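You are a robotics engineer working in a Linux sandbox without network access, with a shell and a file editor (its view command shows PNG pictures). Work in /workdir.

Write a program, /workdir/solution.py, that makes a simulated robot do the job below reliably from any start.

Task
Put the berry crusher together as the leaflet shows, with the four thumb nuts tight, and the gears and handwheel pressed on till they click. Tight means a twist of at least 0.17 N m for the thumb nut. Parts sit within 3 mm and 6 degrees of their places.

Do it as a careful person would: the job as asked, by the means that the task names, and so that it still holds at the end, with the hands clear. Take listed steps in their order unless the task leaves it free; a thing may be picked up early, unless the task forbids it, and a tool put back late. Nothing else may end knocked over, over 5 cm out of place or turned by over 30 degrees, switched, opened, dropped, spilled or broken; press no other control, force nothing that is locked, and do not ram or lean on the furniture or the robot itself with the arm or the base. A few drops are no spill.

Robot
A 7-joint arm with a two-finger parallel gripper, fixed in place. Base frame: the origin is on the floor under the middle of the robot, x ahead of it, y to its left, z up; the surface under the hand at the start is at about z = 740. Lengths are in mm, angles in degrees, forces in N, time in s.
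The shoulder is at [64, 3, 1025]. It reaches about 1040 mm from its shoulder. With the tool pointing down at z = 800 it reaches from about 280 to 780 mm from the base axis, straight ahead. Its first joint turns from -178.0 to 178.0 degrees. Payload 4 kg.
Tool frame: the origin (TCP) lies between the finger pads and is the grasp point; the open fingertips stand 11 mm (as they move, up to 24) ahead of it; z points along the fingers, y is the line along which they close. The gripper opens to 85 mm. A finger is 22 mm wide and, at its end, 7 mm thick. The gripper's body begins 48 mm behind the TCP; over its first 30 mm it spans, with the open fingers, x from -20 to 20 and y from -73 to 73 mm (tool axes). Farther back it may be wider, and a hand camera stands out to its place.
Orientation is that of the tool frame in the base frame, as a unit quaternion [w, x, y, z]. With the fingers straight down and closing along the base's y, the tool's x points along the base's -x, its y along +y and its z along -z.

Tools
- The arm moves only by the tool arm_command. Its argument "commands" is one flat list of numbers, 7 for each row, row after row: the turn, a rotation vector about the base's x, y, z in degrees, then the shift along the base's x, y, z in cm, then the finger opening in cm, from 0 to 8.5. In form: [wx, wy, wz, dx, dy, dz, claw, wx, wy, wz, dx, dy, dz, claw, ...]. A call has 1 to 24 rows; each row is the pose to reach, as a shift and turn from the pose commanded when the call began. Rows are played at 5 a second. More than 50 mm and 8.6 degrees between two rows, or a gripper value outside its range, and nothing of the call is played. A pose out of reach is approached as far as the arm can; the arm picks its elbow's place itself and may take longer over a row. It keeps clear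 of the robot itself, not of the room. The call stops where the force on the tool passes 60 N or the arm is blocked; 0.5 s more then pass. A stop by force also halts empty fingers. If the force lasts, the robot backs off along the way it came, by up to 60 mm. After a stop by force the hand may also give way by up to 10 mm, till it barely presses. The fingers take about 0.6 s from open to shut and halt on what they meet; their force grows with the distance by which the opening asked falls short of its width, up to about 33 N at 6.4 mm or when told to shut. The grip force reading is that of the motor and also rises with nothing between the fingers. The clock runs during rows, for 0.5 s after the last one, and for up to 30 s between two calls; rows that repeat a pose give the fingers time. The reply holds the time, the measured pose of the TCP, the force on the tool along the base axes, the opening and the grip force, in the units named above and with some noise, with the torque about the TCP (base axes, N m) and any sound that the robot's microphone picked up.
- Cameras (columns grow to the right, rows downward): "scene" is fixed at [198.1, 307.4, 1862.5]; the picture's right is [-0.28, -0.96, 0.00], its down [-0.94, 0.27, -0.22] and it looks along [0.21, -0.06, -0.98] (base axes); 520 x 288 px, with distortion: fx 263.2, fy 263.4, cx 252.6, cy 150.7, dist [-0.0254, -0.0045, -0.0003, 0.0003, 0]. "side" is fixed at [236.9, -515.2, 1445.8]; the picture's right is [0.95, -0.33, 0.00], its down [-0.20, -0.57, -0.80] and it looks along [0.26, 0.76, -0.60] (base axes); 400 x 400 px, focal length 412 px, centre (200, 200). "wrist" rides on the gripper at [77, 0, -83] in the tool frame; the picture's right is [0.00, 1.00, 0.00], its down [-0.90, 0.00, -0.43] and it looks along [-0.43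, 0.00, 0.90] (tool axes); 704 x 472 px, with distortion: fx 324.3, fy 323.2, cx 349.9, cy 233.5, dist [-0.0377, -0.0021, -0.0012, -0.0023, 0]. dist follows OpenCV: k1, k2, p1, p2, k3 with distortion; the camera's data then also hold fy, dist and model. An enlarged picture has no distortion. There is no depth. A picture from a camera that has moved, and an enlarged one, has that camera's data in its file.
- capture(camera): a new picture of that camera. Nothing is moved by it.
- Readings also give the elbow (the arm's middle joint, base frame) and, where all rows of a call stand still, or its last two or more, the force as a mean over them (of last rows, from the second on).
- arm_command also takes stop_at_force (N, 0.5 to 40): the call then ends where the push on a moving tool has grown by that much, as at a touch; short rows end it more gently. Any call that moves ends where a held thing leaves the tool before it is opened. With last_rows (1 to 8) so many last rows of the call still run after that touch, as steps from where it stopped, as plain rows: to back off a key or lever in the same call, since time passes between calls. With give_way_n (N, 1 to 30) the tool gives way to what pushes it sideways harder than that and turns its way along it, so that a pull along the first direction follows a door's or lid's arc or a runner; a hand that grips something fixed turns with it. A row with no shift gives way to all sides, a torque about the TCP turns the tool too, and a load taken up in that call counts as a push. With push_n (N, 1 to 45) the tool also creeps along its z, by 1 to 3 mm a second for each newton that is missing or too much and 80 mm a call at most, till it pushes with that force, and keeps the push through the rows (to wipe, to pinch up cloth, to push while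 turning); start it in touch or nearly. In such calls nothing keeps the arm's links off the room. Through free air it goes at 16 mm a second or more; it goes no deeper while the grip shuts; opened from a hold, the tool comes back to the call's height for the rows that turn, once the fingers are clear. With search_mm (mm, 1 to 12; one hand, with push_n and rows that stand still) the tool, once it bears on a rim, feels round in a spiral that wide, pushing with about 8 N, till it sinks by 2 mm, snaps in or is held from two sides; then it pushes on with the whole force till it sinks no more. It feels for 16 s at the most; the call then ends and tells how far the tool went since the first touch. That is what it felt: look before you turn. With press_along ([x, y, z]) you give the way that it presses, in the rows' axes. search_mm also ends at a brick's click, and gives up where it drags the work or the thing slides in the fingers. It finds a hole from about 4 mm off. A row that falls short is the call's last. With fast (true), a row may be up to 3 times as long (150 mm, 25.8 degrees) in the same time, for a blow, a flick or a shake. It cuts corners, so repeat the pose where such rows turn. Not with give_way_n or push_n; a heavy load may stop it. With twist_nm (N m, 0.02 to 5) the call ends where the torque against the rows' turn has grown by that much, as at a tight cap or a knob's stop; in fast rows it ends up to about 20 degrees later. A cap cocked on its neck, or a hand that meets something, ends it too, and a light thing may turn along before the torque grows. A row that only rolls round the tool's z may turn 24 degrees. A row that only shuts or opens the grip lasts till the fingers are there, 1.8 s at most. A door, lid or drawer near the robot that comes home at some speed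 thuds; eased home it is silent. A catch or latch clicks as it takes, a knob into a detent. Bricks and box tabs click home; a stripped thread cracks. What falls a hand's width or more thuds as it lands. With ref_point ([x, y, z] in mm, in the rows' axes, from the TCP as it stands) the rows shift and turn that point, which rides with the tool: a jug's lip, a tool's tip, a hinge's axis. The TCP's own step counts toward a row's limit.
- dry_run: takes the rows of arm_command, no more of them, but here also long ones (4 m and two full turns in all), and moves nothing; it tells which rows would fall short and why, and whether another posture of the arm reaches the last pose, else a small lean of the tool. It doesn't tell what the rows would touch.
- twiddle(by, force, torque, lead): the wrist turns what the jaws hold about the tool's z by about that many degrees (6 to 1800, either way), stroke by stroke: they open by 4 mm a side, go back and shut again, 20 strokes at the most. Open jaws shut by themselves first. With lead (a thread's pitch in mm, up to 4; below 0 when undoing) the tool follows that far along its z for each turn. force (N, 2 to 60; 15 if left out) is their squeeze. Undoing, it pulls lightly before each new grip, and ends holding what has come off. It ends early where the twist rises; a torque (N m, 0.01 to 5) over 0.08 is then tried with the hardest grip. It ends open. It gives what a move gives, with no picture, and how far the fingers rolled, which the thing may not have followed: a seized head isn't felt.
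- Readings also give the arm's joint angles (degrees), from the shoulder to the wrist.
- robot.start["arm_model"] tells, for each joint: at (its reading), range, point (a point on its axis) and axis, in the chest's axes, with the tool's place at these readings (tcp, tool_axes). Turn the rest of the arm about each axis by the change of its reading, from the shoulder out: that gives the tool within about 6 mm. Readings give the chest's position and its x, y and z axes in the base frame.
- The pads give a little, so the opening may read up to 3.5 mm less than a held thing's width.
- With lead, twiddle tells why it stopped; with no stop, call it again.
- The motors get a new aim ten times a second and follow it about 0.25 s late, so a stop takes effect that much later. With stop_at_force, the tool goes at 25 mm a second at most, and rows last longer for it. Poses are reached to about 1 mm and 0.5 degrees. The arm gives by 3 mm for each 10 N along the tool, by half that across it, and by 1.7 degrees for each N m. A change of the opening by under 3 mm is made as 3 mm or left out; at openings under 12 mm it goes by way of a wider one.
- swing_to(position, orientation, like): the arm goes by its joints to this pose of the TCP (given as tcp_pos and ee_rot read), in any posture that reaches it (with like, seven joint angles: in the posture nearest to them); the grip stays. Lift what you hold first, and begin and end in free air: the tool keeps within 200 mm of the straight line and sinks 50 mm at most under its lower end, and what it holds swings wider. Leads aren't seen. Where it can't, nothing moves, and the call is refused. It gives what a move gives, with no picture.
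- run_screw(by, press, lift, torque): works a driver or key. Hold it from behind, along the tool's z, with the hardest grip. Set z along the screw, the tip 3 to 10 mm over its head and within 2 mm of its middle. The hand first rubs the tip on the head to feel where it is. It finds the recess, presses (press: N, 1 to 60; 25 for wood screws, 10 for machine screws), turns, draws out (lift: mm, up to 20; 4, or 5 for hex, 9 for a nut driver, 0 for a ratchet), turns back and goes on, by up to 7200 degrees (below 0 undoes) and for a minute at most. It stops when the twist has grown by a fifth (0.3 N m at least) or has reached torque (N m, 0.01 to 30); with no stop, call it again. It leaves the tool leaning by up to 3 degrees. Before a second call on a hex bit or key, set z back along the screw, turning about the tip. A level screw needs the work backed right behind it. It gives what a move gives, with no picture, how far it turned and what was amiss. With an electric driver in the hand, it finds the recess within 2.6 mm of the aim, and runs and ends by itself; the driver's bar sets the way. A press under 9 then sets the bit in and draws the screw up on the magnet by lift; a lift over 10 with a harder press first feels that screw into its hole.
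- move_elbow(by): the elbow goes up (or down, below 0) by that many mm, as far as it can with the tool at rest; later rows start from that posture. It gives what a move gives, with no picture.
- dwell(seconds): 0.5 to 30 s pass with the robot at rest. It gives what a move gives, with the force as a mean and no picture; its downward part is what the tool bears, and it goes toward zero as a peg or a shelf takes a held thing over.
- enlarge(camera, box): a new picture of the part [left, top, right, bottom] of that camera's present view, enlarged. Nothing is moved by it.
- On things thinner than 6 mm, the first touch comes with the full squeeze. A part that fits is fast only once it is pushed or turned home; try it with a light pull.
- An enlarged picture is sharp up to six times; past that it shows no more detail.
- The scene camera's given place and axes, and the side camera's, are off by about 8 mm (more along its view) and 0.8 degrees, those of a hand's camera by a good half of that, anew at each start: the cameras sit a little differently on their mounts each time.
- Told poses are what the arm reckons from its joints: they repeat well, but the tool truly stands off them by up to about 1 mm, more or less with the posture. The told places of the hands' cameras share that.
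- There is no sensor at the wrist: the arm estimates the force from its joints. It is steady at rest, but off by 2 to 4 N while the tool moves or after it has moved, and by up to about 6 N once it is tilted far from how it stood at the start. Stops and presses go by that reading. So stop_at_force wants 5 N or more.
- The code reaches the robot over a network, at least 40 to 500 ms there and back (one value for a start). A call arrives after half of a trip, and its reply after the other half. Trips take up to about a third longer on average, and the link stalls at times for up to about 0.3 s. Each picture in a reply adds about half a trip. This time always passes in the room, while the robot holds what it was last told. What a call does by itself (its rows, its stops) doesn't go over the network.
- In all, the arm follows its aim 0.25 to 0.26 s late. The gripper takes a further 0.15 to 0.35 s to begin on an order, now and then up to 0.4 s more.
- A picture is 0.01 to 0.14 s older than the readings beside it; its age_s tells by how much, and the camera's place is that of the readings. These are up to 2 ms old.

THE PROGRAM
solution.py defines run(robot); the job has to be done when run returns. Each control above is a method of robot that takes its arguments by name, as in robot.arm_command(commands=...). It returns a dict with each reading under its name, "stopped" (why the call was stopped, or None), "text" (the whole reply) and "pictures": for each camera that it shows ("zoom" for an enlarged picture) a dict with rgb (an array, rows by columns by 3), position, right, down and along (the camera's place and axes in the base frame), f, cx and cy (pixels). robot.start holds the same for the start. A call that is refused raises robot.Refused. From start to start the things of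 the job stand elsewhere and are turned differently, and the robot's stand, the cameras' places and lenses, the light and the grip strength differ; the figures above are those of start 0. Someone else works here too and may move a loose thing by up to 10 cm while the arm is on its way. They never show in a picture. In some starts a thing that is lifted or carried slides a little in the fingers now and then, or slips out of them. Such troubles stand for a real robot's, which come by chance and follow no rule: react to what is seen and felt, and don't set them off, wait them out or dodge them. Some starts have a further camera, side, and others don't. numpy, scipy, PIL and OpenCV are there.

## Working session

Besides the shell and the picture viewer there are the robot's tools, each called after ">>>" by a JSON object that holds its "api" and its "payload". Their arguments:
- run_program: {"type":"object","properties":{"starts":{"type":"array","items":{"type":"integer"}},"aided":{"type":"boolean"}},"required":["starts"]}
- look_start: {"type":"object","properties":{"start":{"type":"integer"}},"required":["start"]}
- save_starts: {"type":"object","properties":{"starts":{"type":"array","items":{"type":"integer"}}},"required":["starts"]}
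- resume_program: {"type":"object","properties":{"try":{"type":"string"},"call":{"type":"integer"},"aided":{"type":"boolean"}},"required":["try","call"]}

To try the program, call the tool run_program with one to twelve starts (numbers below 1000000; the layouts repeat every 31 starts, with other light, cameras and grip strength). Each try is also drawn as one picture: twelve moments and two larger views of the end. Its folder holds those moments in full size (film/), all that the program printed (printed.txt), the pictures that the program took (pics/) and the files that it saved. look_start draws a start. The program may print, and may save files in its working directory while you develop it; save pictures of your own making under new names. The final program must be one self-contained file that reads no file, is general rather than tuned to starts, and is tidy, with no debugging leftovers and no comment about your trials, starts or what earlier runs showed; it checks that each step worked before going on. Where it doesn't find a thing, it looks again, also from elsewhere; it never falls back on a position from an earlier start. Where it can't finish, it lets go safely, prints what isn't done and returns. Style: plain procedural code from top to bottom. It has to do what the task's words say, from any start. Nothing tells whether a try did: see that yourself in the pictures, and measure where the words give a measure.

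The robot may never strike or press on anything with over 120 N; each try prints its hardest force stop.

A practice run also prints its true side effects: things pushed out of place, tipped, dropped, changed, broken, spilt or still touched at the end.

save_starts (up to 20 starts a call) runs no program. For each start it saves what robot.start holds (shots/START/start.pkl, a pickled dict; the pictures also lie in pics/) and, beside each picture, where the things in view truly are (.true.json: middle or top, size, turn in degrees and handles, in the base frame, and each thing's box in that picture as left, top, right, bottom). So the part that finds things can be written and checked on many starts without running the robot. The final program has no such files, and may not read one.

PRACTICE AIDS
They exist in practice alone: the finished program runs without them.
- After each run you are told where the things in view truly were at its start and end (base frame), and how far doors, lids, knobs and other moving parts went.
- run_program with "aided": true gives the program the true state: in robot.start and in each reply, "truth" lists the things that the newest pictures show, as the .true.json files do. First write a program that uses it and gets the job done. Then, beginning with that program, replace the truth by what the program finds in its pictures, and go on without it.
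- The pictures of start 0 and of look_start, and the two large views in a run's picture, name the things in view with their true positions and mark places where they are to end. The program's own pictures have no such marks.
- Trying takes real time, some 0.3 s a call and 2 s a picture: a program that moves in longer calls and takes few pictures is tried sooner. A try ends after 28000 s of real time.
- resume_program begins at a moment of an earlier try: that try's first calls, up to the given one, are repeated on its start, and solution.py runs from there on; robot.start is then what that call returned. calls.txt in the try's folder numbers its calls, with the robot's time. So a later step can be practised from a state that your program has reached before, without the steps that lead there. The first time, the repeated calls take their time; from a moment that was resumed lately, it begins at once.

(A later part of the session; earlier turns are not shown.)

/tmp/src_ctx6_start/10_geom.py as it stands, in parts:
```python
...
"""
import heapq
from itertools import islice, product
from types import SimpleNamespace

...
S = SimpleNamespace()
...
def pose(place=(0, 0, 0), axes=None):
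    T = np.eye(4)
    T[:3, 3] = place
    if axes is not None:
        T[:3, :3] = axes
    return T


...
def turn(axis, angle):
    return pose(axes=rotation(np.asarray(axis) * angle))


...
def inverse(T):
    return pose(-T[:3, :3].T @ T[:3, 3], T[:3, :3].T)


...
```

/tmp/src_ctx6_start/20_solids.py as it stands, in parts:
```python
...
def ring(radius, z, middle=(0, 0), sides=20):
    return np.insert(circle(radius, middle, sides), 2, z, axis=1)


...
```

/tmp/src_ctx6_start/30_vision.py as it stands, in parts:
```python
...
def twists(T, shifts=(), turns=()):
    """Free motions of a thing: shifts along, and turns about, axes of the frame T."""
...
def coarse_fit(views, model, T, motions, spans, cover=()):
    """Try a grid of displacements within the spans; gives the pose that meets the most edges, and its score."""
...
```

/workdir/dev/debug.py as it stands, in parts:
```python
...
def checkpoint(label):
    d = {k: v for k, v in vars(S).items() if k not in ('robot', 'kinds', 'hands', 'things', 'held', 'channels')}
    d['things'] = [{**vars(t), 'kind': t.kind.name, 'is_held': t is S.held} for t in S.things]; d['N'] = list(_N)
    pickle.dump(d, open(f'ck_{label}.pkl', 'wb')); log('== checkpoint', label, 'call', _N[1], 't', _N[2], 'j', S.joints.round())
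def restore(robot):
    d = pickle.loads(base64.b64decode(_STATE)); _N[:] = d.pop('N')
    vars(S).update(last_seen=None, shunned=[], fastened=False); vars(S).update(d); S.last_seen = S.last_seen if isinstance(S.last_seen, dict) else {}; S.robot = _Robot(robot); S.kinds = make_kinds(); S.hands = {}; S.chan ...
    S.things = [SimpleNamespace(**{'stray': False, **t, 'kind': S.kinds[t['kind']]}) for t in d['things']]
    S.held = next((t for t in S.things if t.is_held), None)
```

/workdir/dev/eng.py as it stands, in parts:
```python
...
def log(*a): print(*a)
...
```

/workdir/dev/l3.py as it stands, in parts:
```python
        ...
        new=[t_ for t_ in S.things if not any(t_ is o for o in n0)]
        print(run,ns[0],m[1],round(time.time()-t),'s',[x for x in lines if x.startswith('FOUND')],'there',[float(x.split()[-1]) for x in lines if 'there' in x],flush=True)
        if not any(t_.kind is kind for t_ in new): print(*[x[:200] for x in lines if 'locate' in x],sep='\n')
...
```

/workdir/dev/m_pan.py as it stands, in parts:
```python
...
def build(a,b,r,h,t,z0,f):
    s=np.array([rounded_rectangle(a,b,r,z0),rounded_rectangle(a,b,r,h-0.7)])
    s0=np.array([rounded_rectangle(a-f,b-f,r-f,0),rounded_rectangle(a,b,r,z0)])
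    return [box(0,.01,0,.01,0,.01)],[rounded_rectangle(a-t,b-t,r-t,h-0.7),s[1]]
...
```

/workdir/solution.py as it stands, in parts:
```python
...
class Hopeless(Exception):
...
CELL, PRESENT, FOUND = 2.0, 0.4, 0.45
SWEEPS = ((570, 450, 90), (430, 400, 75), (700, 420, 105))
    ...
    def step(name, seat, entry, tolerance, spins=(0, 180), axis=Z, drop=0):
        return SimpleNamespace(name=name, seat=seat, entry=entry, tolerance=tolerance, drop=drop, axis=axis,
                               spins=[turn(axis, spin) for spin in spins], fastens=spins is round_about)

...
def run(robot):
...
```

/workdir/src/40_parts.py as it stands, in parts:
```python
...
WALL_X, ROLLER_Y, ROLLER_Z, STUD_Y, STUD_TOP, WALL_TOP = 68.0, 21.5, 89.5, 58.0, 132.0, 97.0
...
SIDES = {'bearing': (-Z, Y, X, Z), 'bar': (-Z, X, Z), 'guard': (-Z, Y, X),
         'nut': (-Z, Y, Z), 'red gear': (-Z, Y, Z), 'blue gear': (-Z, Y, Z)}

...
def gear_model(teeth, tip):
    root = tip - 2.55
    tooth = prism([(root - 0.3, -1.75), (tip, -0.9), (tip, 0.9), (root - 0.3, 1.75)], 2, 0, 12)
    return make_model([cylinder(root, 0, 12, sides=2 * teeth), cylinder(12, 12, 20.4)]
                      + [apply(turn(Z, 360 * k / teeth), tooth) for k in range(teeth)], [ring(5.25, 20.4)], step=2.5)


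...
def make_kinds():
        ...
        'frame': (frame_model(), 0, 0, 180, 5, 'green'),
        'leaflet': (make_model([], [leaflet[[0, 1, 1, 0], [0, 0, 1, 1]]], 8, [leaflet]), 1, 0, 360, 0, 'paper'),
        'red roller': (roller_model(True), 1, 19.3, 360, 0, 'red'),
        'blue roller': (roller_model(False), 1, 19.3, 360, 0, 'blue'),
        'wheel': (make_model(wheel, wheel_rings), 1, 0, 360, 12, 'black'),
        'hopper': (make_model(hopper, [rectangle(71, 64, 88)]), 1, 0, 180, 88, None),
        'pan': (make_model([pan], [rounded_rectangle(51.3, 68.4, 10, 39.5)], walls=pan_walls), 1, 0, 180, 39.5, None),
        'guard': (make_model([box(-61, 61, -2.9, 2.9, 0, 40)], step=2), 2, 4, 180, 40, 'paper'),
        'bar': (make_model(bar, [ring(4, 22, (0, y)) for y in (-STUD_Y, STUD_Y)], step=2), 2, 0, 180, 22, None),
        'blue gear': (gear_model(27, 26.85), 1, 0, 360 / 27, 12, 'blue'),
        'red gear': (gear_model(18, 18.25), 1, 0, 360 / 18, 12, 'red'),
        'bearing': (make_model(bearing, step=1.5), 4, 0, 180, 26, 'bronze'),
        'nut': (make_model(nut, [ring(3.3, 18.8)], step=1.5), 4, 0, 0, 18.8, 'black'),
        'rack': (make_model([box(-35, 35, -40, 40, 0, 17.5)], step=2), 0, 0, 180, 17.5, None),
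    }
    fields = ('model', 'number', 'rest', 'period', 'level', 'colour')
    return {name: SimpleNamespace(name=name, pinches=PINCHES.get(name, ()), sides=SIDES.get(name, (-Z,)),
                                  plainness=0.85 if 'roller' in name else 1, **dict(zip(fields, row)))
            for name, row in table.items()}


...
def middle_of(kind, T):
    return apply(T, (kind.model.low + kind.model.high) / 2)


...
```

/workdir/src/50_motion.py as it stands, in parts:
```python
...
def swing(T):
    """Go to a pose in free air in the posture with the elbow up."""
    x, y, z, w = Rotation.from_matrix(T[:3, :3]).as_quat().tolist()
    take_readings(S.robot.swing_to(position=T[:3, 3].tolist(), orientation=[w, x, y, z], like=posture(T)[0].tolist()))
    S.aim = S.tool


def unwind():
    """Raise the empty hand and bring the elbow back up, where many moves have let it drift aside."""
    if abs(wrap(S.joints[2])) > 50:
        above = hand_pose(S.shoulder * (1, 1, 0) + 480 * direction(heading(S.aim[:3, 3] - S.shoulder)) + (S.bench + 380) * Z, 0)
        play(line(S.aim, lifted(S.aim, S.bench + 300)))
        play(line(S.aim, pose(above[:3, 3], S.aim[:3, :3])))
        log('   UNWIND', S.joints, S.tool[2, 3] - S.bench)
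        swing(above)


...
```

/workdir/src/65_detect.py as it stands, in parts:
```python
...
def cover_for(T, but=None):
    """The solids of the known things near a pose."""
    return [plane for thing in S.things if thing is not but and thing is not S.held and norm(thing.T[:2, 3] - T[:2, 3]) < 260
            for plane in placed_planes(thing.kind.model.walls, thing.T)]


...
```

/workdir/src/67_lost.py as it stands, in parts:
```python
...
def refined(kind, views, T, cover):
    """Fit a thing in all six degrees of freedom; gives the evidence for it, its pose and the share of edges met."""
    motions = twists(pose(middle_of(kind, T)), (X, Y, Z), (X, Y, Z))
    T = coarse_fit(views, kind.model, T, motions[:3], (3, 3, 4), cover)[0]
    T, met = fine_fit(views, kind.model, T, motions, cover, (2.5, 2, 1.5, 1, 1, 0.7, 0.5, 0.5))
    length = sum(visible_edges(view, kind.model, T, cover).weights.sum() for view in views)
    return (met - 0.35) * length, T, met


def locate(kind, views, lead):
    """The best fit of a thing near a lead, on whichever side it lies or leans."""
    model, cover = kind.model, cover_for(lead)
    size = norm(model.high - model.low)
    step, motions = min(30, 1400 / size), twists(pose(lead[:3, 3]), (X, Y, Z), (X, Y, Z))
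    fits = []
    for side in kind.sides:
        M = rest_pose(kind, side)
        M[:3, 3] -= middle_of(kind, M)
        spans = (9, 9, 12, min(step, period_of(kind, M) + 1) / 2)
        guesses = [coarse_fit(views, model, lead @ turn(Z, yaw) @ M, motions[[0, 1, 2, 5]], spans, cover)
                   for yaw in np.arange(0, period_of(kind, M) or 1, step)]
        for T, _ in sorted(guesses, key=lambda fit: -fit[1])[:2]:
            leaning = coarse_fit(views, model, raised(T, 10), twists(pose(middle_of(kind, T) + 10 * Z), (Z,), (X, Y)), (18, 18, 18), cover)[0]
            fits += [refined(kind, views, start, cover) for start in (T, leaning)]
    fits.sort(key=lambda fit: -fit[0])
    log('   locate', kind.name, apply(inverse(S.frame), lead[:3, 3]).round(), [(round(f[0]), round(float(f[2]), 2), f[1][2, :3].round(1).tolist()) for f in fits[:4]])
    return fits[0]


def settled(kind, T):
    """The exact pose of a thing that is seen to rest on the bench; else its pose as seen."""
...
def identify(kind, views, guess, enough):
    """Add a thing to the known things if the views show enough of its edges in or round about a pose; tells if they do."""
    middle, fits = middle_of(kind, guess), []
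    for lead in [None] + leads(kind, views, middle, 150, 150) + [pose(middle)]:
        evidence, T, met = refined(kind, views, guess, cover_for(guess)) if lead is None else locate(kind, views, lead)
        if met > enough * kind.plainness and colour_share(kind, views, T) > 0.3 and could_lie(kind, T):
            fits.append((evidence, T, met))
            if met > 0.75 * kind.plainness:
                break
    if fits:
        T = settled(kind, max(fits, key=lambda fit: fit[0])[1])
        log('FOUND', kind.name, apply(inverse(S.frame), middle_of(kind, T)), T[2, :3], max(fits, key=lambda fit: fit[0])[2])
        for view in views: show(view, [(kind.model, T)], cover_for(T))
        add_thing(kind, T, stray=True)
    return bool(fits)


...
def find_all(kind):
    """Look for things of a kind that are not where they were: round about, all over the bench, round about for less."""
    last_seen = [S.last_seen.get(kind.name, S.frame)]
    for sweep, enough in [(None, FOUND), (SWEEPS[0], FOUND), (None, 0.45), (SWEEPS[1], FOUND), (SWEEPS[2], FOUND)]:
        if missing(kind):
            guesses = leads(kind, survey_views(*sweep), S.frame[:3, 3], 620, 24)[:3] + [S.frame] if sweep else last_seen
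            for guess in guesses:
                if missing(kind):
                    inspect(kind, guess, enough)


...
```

View /tmp/bar.png

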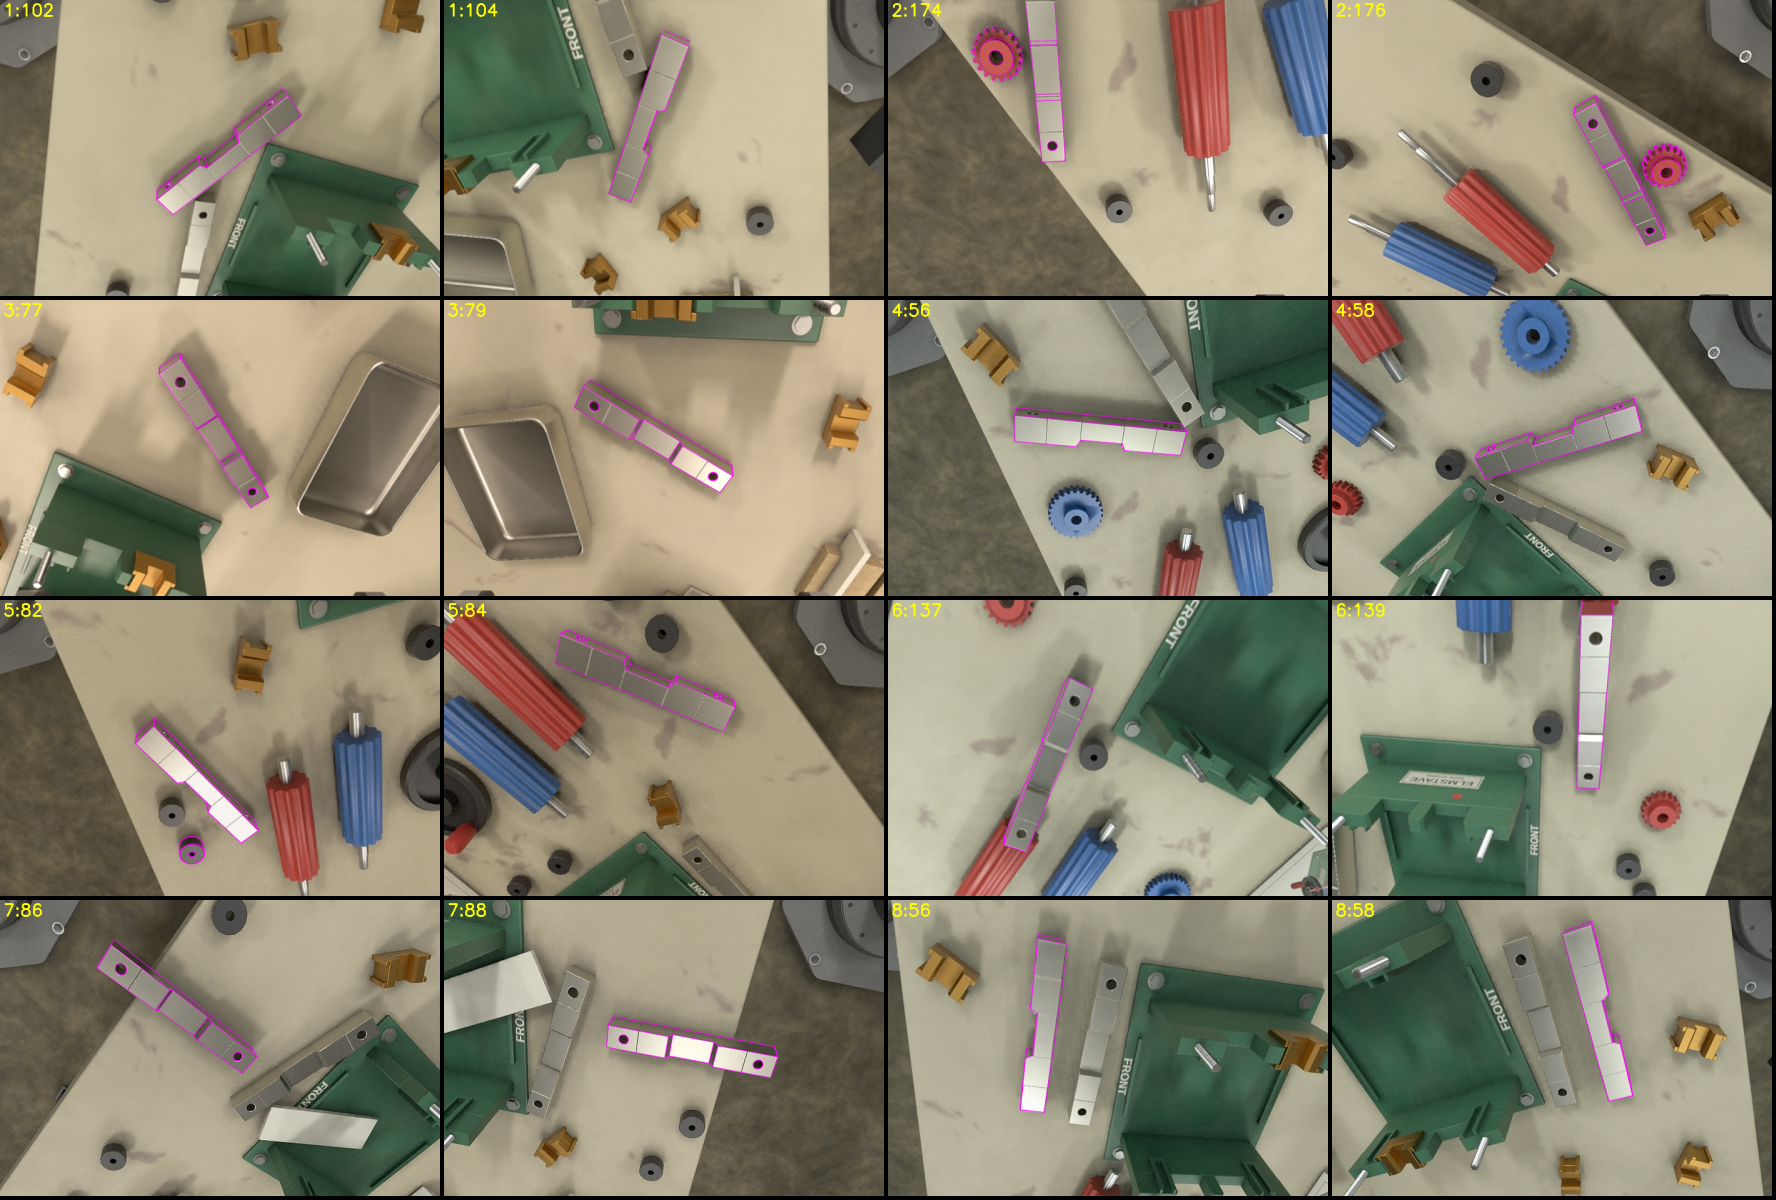

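```bash
cd /workdir && python3 - <<'EOF'
def sub(f,a,b,n=1):
    s=open(f).read(); assert s.count(a)>=1,(f,a); open(f,'w').write(s.replace(a,b) if n==0 else s.replace(a,b,n))
sub('src/40_parts.py',"[ring(4, 22, (0, y)) for y in (-STUD_Y, STUD_Y)]","[ring(4, z, (0, y)) for y in (-STUD_Y, STUD_Y) for z in (0, 22)]")
sub('src/40_parts.py',"[ring(3.3, 18.8)]","[ring(3.3, z) for z in (0, 18.8)]")
sub('src/40_parts.py',"[ring(5.25, 20.4)]","[ring(5.25, z) for z in (0, 20.4)]")
sub('src/67_lost.py',"""    if fits:
        T = settled(kind, max(fits, key=lambda fit: fit[0])[1])
""","""    if fits:
        T, centre = max(fits, key=lambda fit: fit[0])[1], pose(middle_of(kind, np.eye(4)))
        fits += [refined(kind, views, T @ centre @ turn(Y, angle) @ inverse(centre), cover_for(T))
                 for angle in (90, 180, 270) if kind.pinches]
        log('   twins', [(round(f[0]), round(float(f[2]), 2), f[1][2, :3].round(1).tolist()) for f in fits])
        T = settled(kind, max(fits, key=lambda fit: fit[0])[1])
""")
sub('dev/l3.py',"x.startswith('FOUND')],","x.startswith(('FOUND','   twins'))],")
EOF
(python3 dev/l3.py bar 1 2 3 6 7 > /tmp/o1 2>&1 &  python3 dev/l3.py "nut,wheel,hopper,pan,red roller,blue roller" 1 3 4 5 6 7 8 > /tmp/o2 2>&1; wait); cat /tmp/o1 /tmp/o2 | cut -c1-330
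```

```text
021_start1 102 bar 10 s ['   twins [(212, 0.76, [-1.0, -0.0, 0.0]), (91, 0.56, [-0.1, -0.0, -1.0]), (159, 0.69, [1.0, -0.0, -0.0]), (73, 0.48, [0.1, -0.0, 1.0])]', 'FOUND bar [ -81.2  -120.65    9.8 ] [-1.  0.  0.] 0.76'] there [0.43, 0.79, 0.86, 0.92]
021_start2 174 bar 14 s ['   twins [(242, 0.92, [0.0, -0.0, -1.0]), (73, 0.49, [1.0, -0.0, 0.0]), (231, 0.76, [-0.0, -0.0, 1.0]), (109, 0.58, [-1.0, -0.0, -0.1])]', 'FOUND bar [ 123.4  -220.05   11.  ] [ 0.  0. -1.] 0.92', '   twins [(363, 0.88, [0.0, 0.0, 1.0]), (-9, 0.34, [-1.0, -0.0, 0.0]), (121, 0.59, [0.0, -0.0, -1.0]), (7,
021_start3 77 bar 10 s ['   twins [(302, 0.87, [-0.0, 0.0, 1.0]), (74, 0.51, [-1.0, -0.0, -0.2]), (146, 0.73, [0.1, 0.0, -1.0]), (47, 0.44, [1.0, -0.0, 0.2])]', 'FOUND bar [-178.04   33.65   11.  ] [0. 0. 1.] 0.87'] there [0.76, 0.89]
021_start6 137 bar 29 s [] there [0.8, 0.92]
   locate bar [ 145. -129.   11.] [(78, 0.55, [0.2, 0.3, -0.9]), (78, 0.55, [0.2, 0.3, -0.9]), (70, 0.5, [-1.0, -0.0, -0.1]), (67, 0.48, [-1.0, 0.0, 0.1])]
   locate bar [ 203. -127.   11.] [(36, 0.46, [-1.0, 0.0, -0.0]), (22, 0.39, [-0.0, 0.1, 1.0]), (15, 0.4, [-1.0, 0.0, 0.0]), (14, 0.39, [-0.0, -0.0, -1.0])]
   locate bar [109. -92. 162.] [(-6, 0.34, [-1.0, 0.0, -0.1]), (-12, 0.32, [-1.0, 0.0, -0.0]), (-13, 0.32, [-1.0, 0.0, -0.0]), (-13, 0.31, [0.2, -0.1, -1.0])]
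021_start7 86 bar 9 s ['   twins [(335, 0.92, [0.0, 0.0, 1.0]), (62, 0.48, [-1.0, 0.0, -0.2]), (202, 0.8, [0.0, 0.0, -1.0]), (81, 0.51, [1.0, -0.0, 0.1])]', 'FOUND bar [   9.82 -234.19   11.  ] [0. 0. 1.] 0.92'] there [0.89, 0.91, 0.97, 0.97, 0.98]
021_start1 124 nut 4 s ['   twins [(227, 0.95, [0.0, 0.0, 1.0]), (-17, 0.31, [-1.0, 0.0, -0.0]), (139, 0.61, [-0.0, 0.0, -1.0]), (-24, 0.3, [1.0, 0.0, -0.0])]', 'FOUND nut [  95.31 -156.16    9.4 ] [0. 0. 1.] 0.95'] there [0.88, 0.82]
021_start1 165 red roller 16 s ['   twins [(134, 0.68, [0.0, 0.1, 1.0])]', 'FOUND red roller [ 174.69 -123.7    19.1 ] [0. 0. 1.] 0.68', '   twins [(285, 0.88, [0.0, 0.0, 1.0]), (71, 0.49, [-1.0, 0.0, 0.2]), (180, 0.79, [-0.0, 0.0, -1.0]), (41, 0.46, [1.0, 0.0, -0.0])]', 'FOUND bar [  32.44 -124.91   11.  ] [0. 0. 1.] 0.88'] the
021_start3 93 nut 6 s [] there []
   locate nut [ 46. 179.   9.] [(26, 0.44, [-0.0, -1.0, -0.0]), (16, 0.41, [0.0, -1.0, -0.0]), (12, 0.39, [0.1, -0.9, 0.3]), (12, 0.39, [-0.4, -0.9, -0.0])]
   locate nut [-27.  86.   9.] [(49, 1.0, [0.0, -1.0, -0.2]), (49, 1.0, [0.0, -1.0, -0.2]), (48, 1.0, [-0.2, -1.0, -0.2]), (22, 0.62, [0.0, -1.0, -0.1])]
   locate nut [-47.  66. 162.] [(7, 0.37, [-0.1, -1.0, 0.2]), (3, 0.36, [-0.3, -0.4, 0.9]), (-8, 0.33, [0.0, 0.0, 1.0]), (-18, 0.31, [0.1, -1.0, 0.1])]
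021_start3 155 wheel 19 s ['   twins [(546, 0.73, [-0.1, -0.0, 1.0])]', 'FOUND wheel [126.93 -19.75  30.64] [-0.07 -0.01  1.  ] 0.73'] there [0.87, 0.94, 0.84]
021_start4 95 nut 4 s [] there [0.81, 0.83, 0.9, 0.78]
   locate nut [-298.   84.   31.] [(67, 0.54, [0.5, -0.4, -0.8]), (59, 0.58, [0.3, 0.2, 0.9]), (50, 0.54, [0.1, 0.3, 1.0]), (28, 0.45, [0.1, -1.0, 0.1])]
   locate nut [-351.  -70.  139.] [(-85, 0.13, [0.1, 0.1, 1.0]), (-89, 0.14, [-0.0, -1.0, -0.0]), (-91, 0.13, [0.0, -1.0, 0.0]), (-92, 0.14, [-0.2, -1.0, -0.0])]
021_start4 162 blue roller 8 s [] there []
   locate blue roller [ 74. 222.  19.] [(-15, 0.25, [-0.2, -0.2, 1.0]), (-28, 0.25, [-0.0, 0.0, 1.0]), (-31, 0.25, [0.2, -0.1, 1.0]), (-35, 0.15, [-0.0, 0.0, 1.0])]
   locate blue roller [ 25.  69. 183.] [(15, 0.39, [0.0, 0.0, 1.0]), (5, 0.36, [0.0, 0.4, 0.9]), (5, 0.36, [0.0, -0.0, 1.0]), (1, 0.35, [0.0, 0.1, 1.0])]
021_start5 146 nut 7 s [] there [0.88, 0.84, 0.86]
   locate nut [ 67. 171.  38.] [(60, 0.56, [-0.0, -1.0, 0.1]), (46, 0.51, [0.0, -1.0, 0.1]), (35, 0.47, [-0.1, -1.0, -0.0]), (30, 0.44, [0.0, -0.3, -0.9])]
   locate nut [ 68. 178.  53.] [(47, 0.51, [-0.0, -1.0, -0.1]), (38, 0.48, [0.0, -1.0, -0.0]), (28, 0.47, [-0.2, -0.0, 1.0]), (25, 0.43, [0.0, -0.1, -1.0])]
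   locate nut [ 11.  29. 142.] [(-3, 0.34, [0.1, -1.0, 0.0]), (-7, 0.34, [-0.0, 0.0, -1.0]), (-10, 0.33, [-0.0, -1.0, -0.1]), (-20, 0.3, [0.1, -0.9, 0.4])]
021_start5 205 wheel 32 s ['   twins [(209, 0.95, [-0.0, 0.0, 1.0]), (-29, 0.28, [-1.0, -0.0, -0.0]), (121, 0.59, [0.0, 0.0, -1.0]), (-16, 0.31, [1.0, -0.0, 0.1])]', 'FOUND nut [145.93  99.18   9.4 ] [0. 0. 1.] 0.95', '   twins [(141, 0.62, [-0.0, 0.0, -1.0]), (-20, 0.31, [1.0, 0.0, -0.1]), (111, 0.65, [0.0, 0.0, 1.0]), (-31, 0.
   locate wheel [140.  33.  26.] [(33, 0.37, [-0.1, -0.1, 1.0]), (8, 0.36, [0.1, 0.1, 1.0]), (-43, 0.32, [0.0, 0.0, 1.0]), (-61, 0.31, [0.1, 0.0, 1.0])]
   locate wheel [142.  67.  26.] [(-189, 0.2, [-0.0, -0.1, 1.0]), (-199, 0.2, [-0.0, -0.2, 1.0]), (-211, 0.19, [-0.0, -0.1, 1.0]), (-211, 0.19, [-0.0, -0.2, 1.0])]
   locate wheel [154. -22. 117.] [(-214, 0.2, [0.1, 0.2, 1.0]), (-224, 0.19, [-0.1, 0.2, 1.0]), (-234, 0.18, [0.0, 0.0, 1.0]), (-250, 0.17, [-0.0, 0.0, 1.0])]
   locate nut [146. 100.  18.] [(209, 0.95, [-0.0, 0.0, 1.0]), (209, 0.95, [-0.0, 0.0, 1.0]), (120, 0.59, [-0.0, -0.0, -1.0]), (118, 0.59, [-0.0, -0.0, -1.0])]
   locate nut [105.  18.  93.] [(-16, 0.3, [-0.1, 0.0, 1.0]), (-21, 0.3, [-0.0, -1.0, -0.0]), (-32, 0.24, [0.0, -0.1, 1.0]), (-34, 0.25, [-0.3, -0.9, -0.0])]
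   locate nut [70. 17. 20.] [(41, 0.59, [-0.1, -1.0, 0.0]), (33, 0.71, [0.0, -0.1, -1.0]), (31, 0.64, [0.0, 0.2, 1.0]), (22, 0.69, [-0.3, -0.2, -0.9])]
   locate nut [183. 164.  31.] [(25, 0.52, [0.5, -0.2, -0.8]), (22, 0.51, [-0.0, 0.0, 1.0]), (21, 0.56, [-0.3, -0.9, -0.1]), (20, 0.76, [-0.4, -0.9, 0.0])]
   locate nut [196.  35.   9.] [(141, 0.62, [-0.0, 0.0, -1.0]), (140, 0.62, [-0.0, 0.0, -1.0]), (109, 0.65, [-0.0, -0.0, 1.0]), (108, 0.65, [-0.0, -0.0, 1.0])]
   locate nut [163.   8.   9.] [(-8, 0.33, [-0.0, -1.0, -0.1]), (-26, 0.29, [-0.0, -1.0, -0.1]), (-36, 0.27, [0.0, -1.0, -0.0]), (-38, 0.27, [-0.1, -1.0, -0.0])]
   locate nut [132.  12.   9.] [(-53, 0.23, [0.1, -0.9, 0.4]), (-55, 0.23, [0.0, -1.0, 0.0]), (-56, 0.21, [0.1, 0.1, 1.0]), (-60, 0.21, [0.2, -1.0, -0.2])]
   locate nut [ 274. -219.   17.] [(149, 0.92, [-0.0, 0.0, 1.0]), (149, 0.92, [-0.0, 0.0, 1.0]), (99, 0.65, [-0.0, -0.0, -1.0]), (97, 0.64, [-0.0, -0.0, -1.0])]
021_start6 176 nut 13 s [] there [0.76, 0.84]
   locate nut [140. 200.  42.] [(62, 0.54, [0.2, -0.2, -1.0]), (58, 0.53, [0.1, -0.1, -1.0]), (46, 0.46, [0.1, -1.0, 0.1]), (43, 0.45, [0.1, -1.0, 0.1])]
   locate nut [252. 182.  32.] [(48, 0.54, [0.0, -1.0, 0.0]), (43, 0.46, [0.1, -0.2, 1.0]), (40, 0.5, [-0.0, -1.0, -0.1]), (32, 0.45, [0.0, -0.0, -1.0])]
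   locate nut [87. 71.  7.] [(17, 0.51, [0.0, -1.0, -0.1]), (12, 0.39, [0.1, -0.1, -1.0]), (7, 0.4, [-0.3, -0.9, 0.2]), (6, 0.38, [-0.2, 0.2, 1.0])]
   locate nut [207.  70.   9.] [(24, 0.44, [0.0, -0.0, 1.0]), (19, 0.45, [-0.0, -1.0, -0.0]), (18, 0.4, [-0.2, -1.0, -0.1]), (10, 0.39, [-0.1, 0.0, 1.0])]
   locate nut [264. -22.   9.] [(21, 0.49, [0.3, -0.9, -0.4]), (10, 0.39, [0.0, -1.0, 0.0]), (9, 0.41, [-0.2, 0.0, 1.0]), (5, 0.36, [0.0, -1.0, 0.1])]
   locate nut [204. 114.  55.] [(-43, 0.24, [0.3, 0.1, 0.9]), (-49, 0.24, [0.0, -1.0, -0.0]), (-56, 0.23, [-0.0, -1.0, 0.1]), (-61, 0.22, [-0.1, -1.0, 0.1])]
021_start6 249 pan 3 s ['   twins [(219, 0.83, [0.0, 0.0, 1.0])]', 'FOUND pan [-11.79 203.67  21.39] [0. 0. 1.] 0.83'] there []
021_start7 102 nut 4 s ['   twins [(263, 0.85, [0.0, -0.0, -1.0]), (58, 0.48, [1.0, -0.0, 0.0]), (185, 0.85, [-0.0, -0.0, 1.0]), (45, 0.45, [-1.0, -0.0, -0.0])]', 'FOUND nut [ 197.62 -163.75    9.4 ] [ 0.  0. -1.] 0.85'] there [0.85, 0.98]
021_start7 140 hopper 10 s [] there [0.66, 0.95, 0.84]
   locate hopper [108.  14.  44.] [(-43, 0.2, [0.4, 0.2, 0.9]), (-44, 0.18, [-0.0, -0.0, 1.0]), (-45, 0.18, [0.0, -0.0, 1.0]), (-53, 0.14, [0.0, -0.0, 1.0])]
   locate hopper [ 31. 148.  44.] [(-11, 0.3, [-0.1, -0.2, 1.0]), (-14, 0.29, [0.1, 0.0, 1.0]), (-18, 0.26, [-0.0, 0.0, 1.0]), (-20, 0.26, [-0.0, 0.0, 1.0])]
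   locate hopper [-25.  10. 204.] [(5, 0.38, [0.1, -0.2, 1.0]), (0, 0.35, [0.3, -0.3, 0.9]), (-4, 0.33, [0.0, -0.0, 1.0]), (-9, 0.31, [-0.0, 0.0, 1.0])]
021_start8 86 nut 8 s [] there [0.97, 0.95, 0.94]
   locate nut [ 354. -204.   14.] [(49, 0.49, [0.1, -0.3, 0.9]), (39, 0.45, [0.1, -0.1, 1.0]), (14, 0.38, [0.0, -1.0, 0.2]), (13, 0.38, [-0.0, -0.9, 0.5])]
   locate nut [ 358. -252.  130.] [(77, 0.52, [-0.1, -1.0, -0.3]), (49, 0.46, [0.1, -0.9, -0.3]), (-25, 0.29, [-0.0, -0.0, 1.0]), (-31, 0.27, [0.3, 0.2, 0.9])]
   locate nut [ 249. -113.    9.] [(48, 0.53, [-0.3, -0.9, -0.0]), (24, 0.5, [-0.3, -0.9, 0.0]), (23, 0.52, [0.0, -1.0, 0.0]), (12, 0.41, [0.0, -1.0, 0.1])]
   locate nut [ 350. -210.   65.] [(-36, 0.26, [0.1, 0.1, 1.0]), (-36, 0.26, [0.1, 0.2, 1.0]), (-47, 0.25, [-0.0, -1.0, -0.1]), (-49, 0.24, [-0.1, -0.9, -0.4])]
```

```bash
cd /workdir && python3 - <<'EOF'
def sub(f,a,b,n=1):
    s=open(f).read(); assert s.count(a)>=1,(f,a); open(f,'w').write(s.replace(a,b) if n==0 else s.replace(a,b,n))
s=open('src/67_lost.py').read()
a=s.index('        T, centre = max(fits'); b=s.index('        T = settled(kind, max(')
s=s[:a]+s[b:]
s=s.replace("return (met - 0.35) * length, T, met","return (met - 0.35) * abs(met - 0.35) * length, T, met")
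s=s.replace('''    fits.sort(key=lambda fit: -fit[0])
''','''    centre = pose(middle_of(kind, np.eye(4)))
    for _ in range(2):
        best = max(fits, key=lambda fit: fit[0])[1]
        for angle in (0, 90, 180, 270) if kind.pinches else (0,):
            T = best @ centre @ turn(Y, angle) @ inverse(centre)
            for along, across, about in ((X, Y, Z), (Y, Z, X), (Z, X, Y)):
                T = coarse_fit(views, model, T, twists(T @ centre, (along, across), (about,)), (4, 4, 18), cover)[0]
            fits.append(refined(kind, views, T, cover))
    fits.sort(key=lambda fit: -fit[0])
''')
open('src/67_lost.py','w').write(s)
EOF
(python3 dev/l3.py bar,guard 1 2 6 > /tmp/o1 2>&1 &  python3 dev/l3.py "nut" 3 4 5 6 7 8 > /tmp/o2 2>&1; wait); cat /tmp/o1 /tmp/o2 | cut -c1-230
```

```text
021_start1 50 guard 11 s ['FOUND guard [-288.27  -35.67    2.9 ] [ 0. -1.  0.] 0.78'] there [0.76, 0.96, 0.85, 0.84, 0.91]
021_start1 102 bar 13 s ['FOUND bar [ -81.2  -120.65    9.8 ] [-1.  0.  0.] 0.76'] there [0.43, 0.79, 0.86, 0.92]
021_start2 52 guard 68 s ['FOUND guard [-121.36   29.08   13.18] [ 0.05 -0.95 -0.31] 0.74'] there [0.43, 0.91, 0.9, 0.98]
021_start2 174 bar 18 s ['FOUND bar [ 123.4  -220.05   11.  ] [ 0.  0. -1.] 0.92', 'FOUND red gear [  96.57 -245.03   10.2 ] [0. 0. 1.] 0.88'] there [0.2, 0.91, 0.97]
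021_start6 46 guard 30 s ['FOUND guard [-102.99 -107.36    2.9 ] [ 0. -1.  0.] 0.87', 'FOUND nut [ -17.55 -178.02    9.4 ] [0. 0. 1.] 0.97'] there [0.91, 0.71, 0.83, 0.07, 0.95]
021_start6 137 bar 14 s ['FOUND bar [ 144.68 -126.27   30.33] [-0.    0.27  0.96] 0.93'] there [0.8, 0.92]
021_start3 93 nut 11 s [] there []
   locate nut [ 46. 179.   9.] [(9, 0.55, [-0.3, -1.0, -0.0]), (7, 0.49, [0.3, -0.9, -0.0]), (6, 0.47, [-0.4, -0.9, 0.0]), (4, 0.47, [0.5, -0.8, -0.1])]
   locate nut [-27.  86.   9.] [(32, 1.0, [0.0, -1.0, -0.2]), (32, 1.0, [0.0, -1.0, -0.2]), (31, 1.0, [-0.2, -1.0, -0.2]), (31, 0.99, [0.2, -1.0, -0.2])]
   locate nut [-47.  66. 162.] [(1, 0.41, [0.1, -1.0, 0.2]), (1, 0.39, [-0.1, -1.0, 0.1]), (0, 0.38, [0.5, -0.9, 0.0]), (0, 0.37, [-0.1, -1.0, 0.2])]
021_start4 95 nut 3 s ['FOUND nut [-294.44   98.31   12.51] [0.65 0.33 0.68] 0.9'] there [0.81, 0.83, 0.9, 0.78]
021_start5 146 nut 14 s [] there [0.88, 0.84, 0.86]
   locate nut [ 67. 171.  38.] [(13, 0.56, [-0.0, -1.0, 0.1]), (10, 0.53, [-0.0, -1.0, 0.1]), (10, 0.53, [-0.0, -1.0, 0.1]), (7, 0.51, [0.0, -1.0, 0.1])]
   locate nut [ 68. 178.  53.] [(8, 0.51, [-0.0, -1.0, -0.1]), (6, 0.49, [0.0, -1.0, -0.1]), (6, 0.49, [0.0, -1.0, -0.1]), (5, 0.48, [0.0, -1.0, -0.0])]
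   locate nut [ 11.  29. 142.] [(1, 0.39, [0.2, -0.9, -0.3]), (0, 0.35, [0.3, -1.0, 0.0]), (0, 0.34, [0.1, -1.0, 0.0]), (0, 0.34, [-0.0, 0.0, -1.0])]
021_start6 176 nut 25 s [] there [0.76, 0.84]
   locate nut [140. 200.  42.] [(12, 0.54, [0.2, -0.2, -1.0]), (11, 0.53, [0.2, -0.2, -1.0]), (11, 0.53, [0.2, -0.2, -1.0]), (10, 0.53, [0.1, -0.1, -1.0])]
   locate nut [252. 182.  32.] [(14, 0.62, [0.3, -1.0, 0.1]), (12, 0.56, [-0.4, -0.9, -0.2]), (12, 0.6, [0.2, -1.0, 0.2]), (9, 0.54, [0.0, -1.0, 0.0])]
   locate nut [87. 71.  7.] [(3, 0.51, [0.0, -1.0, -0.1]), (3, 0.62, [0.3, -0.8, 0.5]), (3, 0.62, [0.3, -0.8, 0.5]), (1, 0.46, [-0.4, -0.8, -0.4])]
   locate nut [207.  70.   9.] [(6, 0.57, [-0.2, -0.2, 1.0]), (3, 0.49, [-0.1, 0.1, 1.0]), (2, 0.44, [0.0, -0.0, 1.0]), (2, 0.45, [-0.0, -1.0, -0.0])]
   locate nut [264. -22.   9.] [(31, 0.66, [0.3, -0.9, 0.2]), (29, 0.65, [-0.1, -1.0, 0.2]), (21, 0.73, [0.1, -0.8, -0.5]), (8, 0.55, [0.4, -0.9, -0.2])]
   locate nut [204. 114.  55.] [(-5, 0.24, [0.3, 0.1, 0.9]), (-5, 0.24, [0.2, 0.2, 1.0]), (-5, 0.24, [0.2, 0.2, 1.0]), (-5, 0.24, [0.0, -1.0, -0.0])]
021_start7 102 nut 6 s ['FOUND nut [ 197.62 -163.75    9.4 ] [ 0.  0. -1.] 0.85'] there [0.85, 0.98]
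021_start8 86 nut 14 s [] there [0.97, 0.95, 0.94]
   locate nut [ 354. -204.   14.] [(10, 0.51, [0.1, -0.4, 0.9]), (9, 0.5, [0.1, -0.4, 0.9]), (7, 0.49, [0.1, -0.3, 0.9]), (4, 0.45, [0.1, -0.1, 1.0])]
   locate nut [ 358. -252.  130.] [(13, 0.52, [-0.1, -1.0, -0.3]), (12, 0.51, [0.1, -0.9, -0.3]), (12, 0.51, [0.1, -0.9, -0.3]), (6, 0.46, [0.1, -0.9, -0.3])]
   locate nut [ 249. -113.    9.] [(9, 0.53, [-0.3, -0.9, -0.0]), (7, 0.51, [-0.5, -0.8, -0.0]), (7, 0.51, [-0.5, -0.8, -0.0]), (4, 0.52, [0.0, -1.0, 0.0])]
   locate nut [ 350. -210.   65.] [(-2, 0.28, [0.0, 0.1, 1.0]), (-3, 0.26, [0.1, 0.1, 1.0]), (-3, 0.26, [0.1, 0.1, 1.0]), (-3, 0.26, [0.1, 0.2, 1.0])]
```

View /tmp/nut.png

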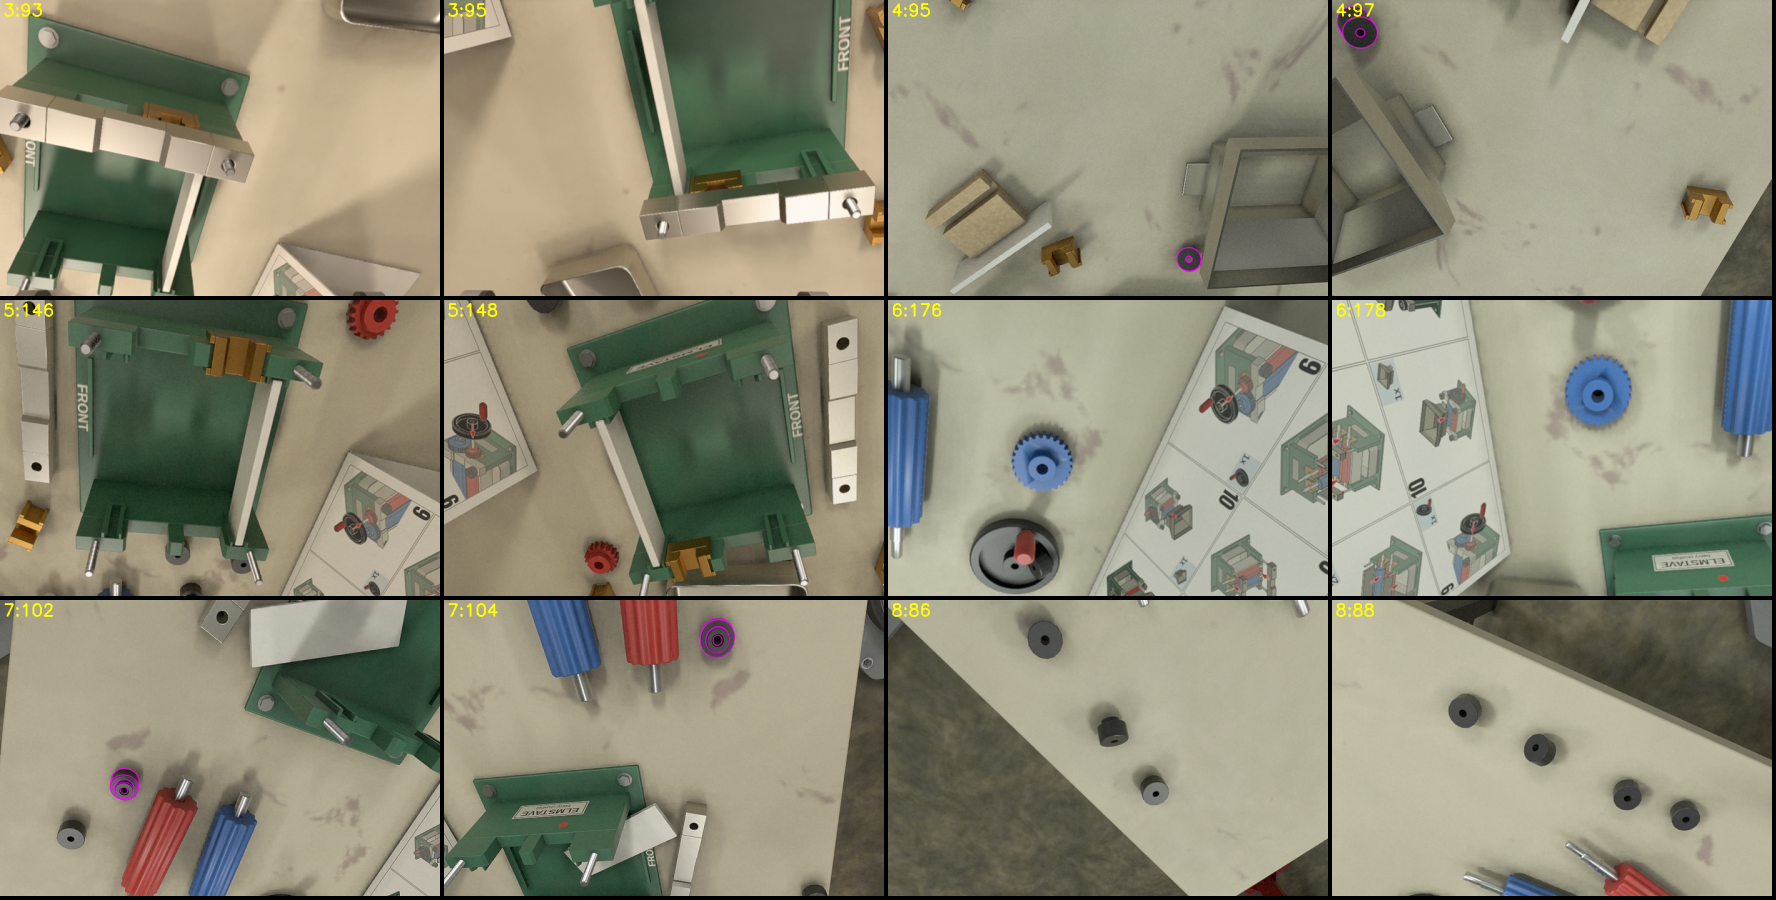

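```bash
cd /workdir && python3 - <<'EOF'
def sub(f,a,b,n=1):
    s=open(f).read(); assert s.count(a)>=1,(f,a); open(f,'w').write(s.replace(a,b) if n==0 else s.replace(a,b,n))
sub('src/40_parts.py',"'nut': (-Z, Y, Z), 'red gear': (-Z, Y, Z),","'nut': (-Z, Y, Z, 0.75 * Y - 0.66 * Z), 'red gear': (-Z, Y, Z, 0.8 * Y + 0.6 * Z),")
sub('src/67_lost.py',"[(None, FOUND), (SWEEPS[0], FOUND), (None, 0.45), (SWEEPS[1], FOUND), (SWEEPS[2], FOUND)]","[(sweep, FOUND) for sweep in (None, *SWEEPS)] + [(None, 0.45)]")
sub('src/50_motion.py',"        swing(above)\n","        with suppress(S.robot.Refused):\n            swing(above)\n")
sub('src/10_geom.py',"import heapq\n","import heapq\nfrom contextlib import suppress\n")
EOF
cat > dev/t3.py <<'EOF'
_fit_part, _survey, _make_steps, _leave = fit_part, survey, make_steps, leave
def fit_part(step): _fit_part(step); checkpoint(f's{sum(t.seated for t in S.things)-1}')
def survey(): _survey(); checkpoint('s0')
def leave(step):
    import resource; log('END', step and step.name, 'rss', resource.getrusage(resource.RUSAGE_SELF).ru_maxrss//1024); _leave(step)
if '_STATE' in globals():
    def begin(robot): restore(robot)
    def calibrate(): pass
    def survey(): pass
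    def make_steps(): return _make_steps()[sum(t.seated for t in S.things)-1:]
EOF
cat > dev/build.sh <<'EOF'
#!/bin/bash
# build.sh main.py : dev build with the debug layer ; build.sh final
cd /workdir
if [ "$1" = final ]; then python3 dev/strip.py > solution.py; else cat src/*.py dev/debug.py "$@" > solution.py; fi
python3 -m py_compile solution.py
EOF
python3 dev/l3.py nut 8 | cut -c1-200; dev/build.sh dev/t3.py; python3 -m pyflakes solution.py 2>/dev/null | head
```

```text
021_start8 86 nut 5 s ['FOUND nut [ 352.97 -204.53   12.88] [-0.16 -0.72  0.68] 0.93'] there [0.97, 0.95, 0.94]
```

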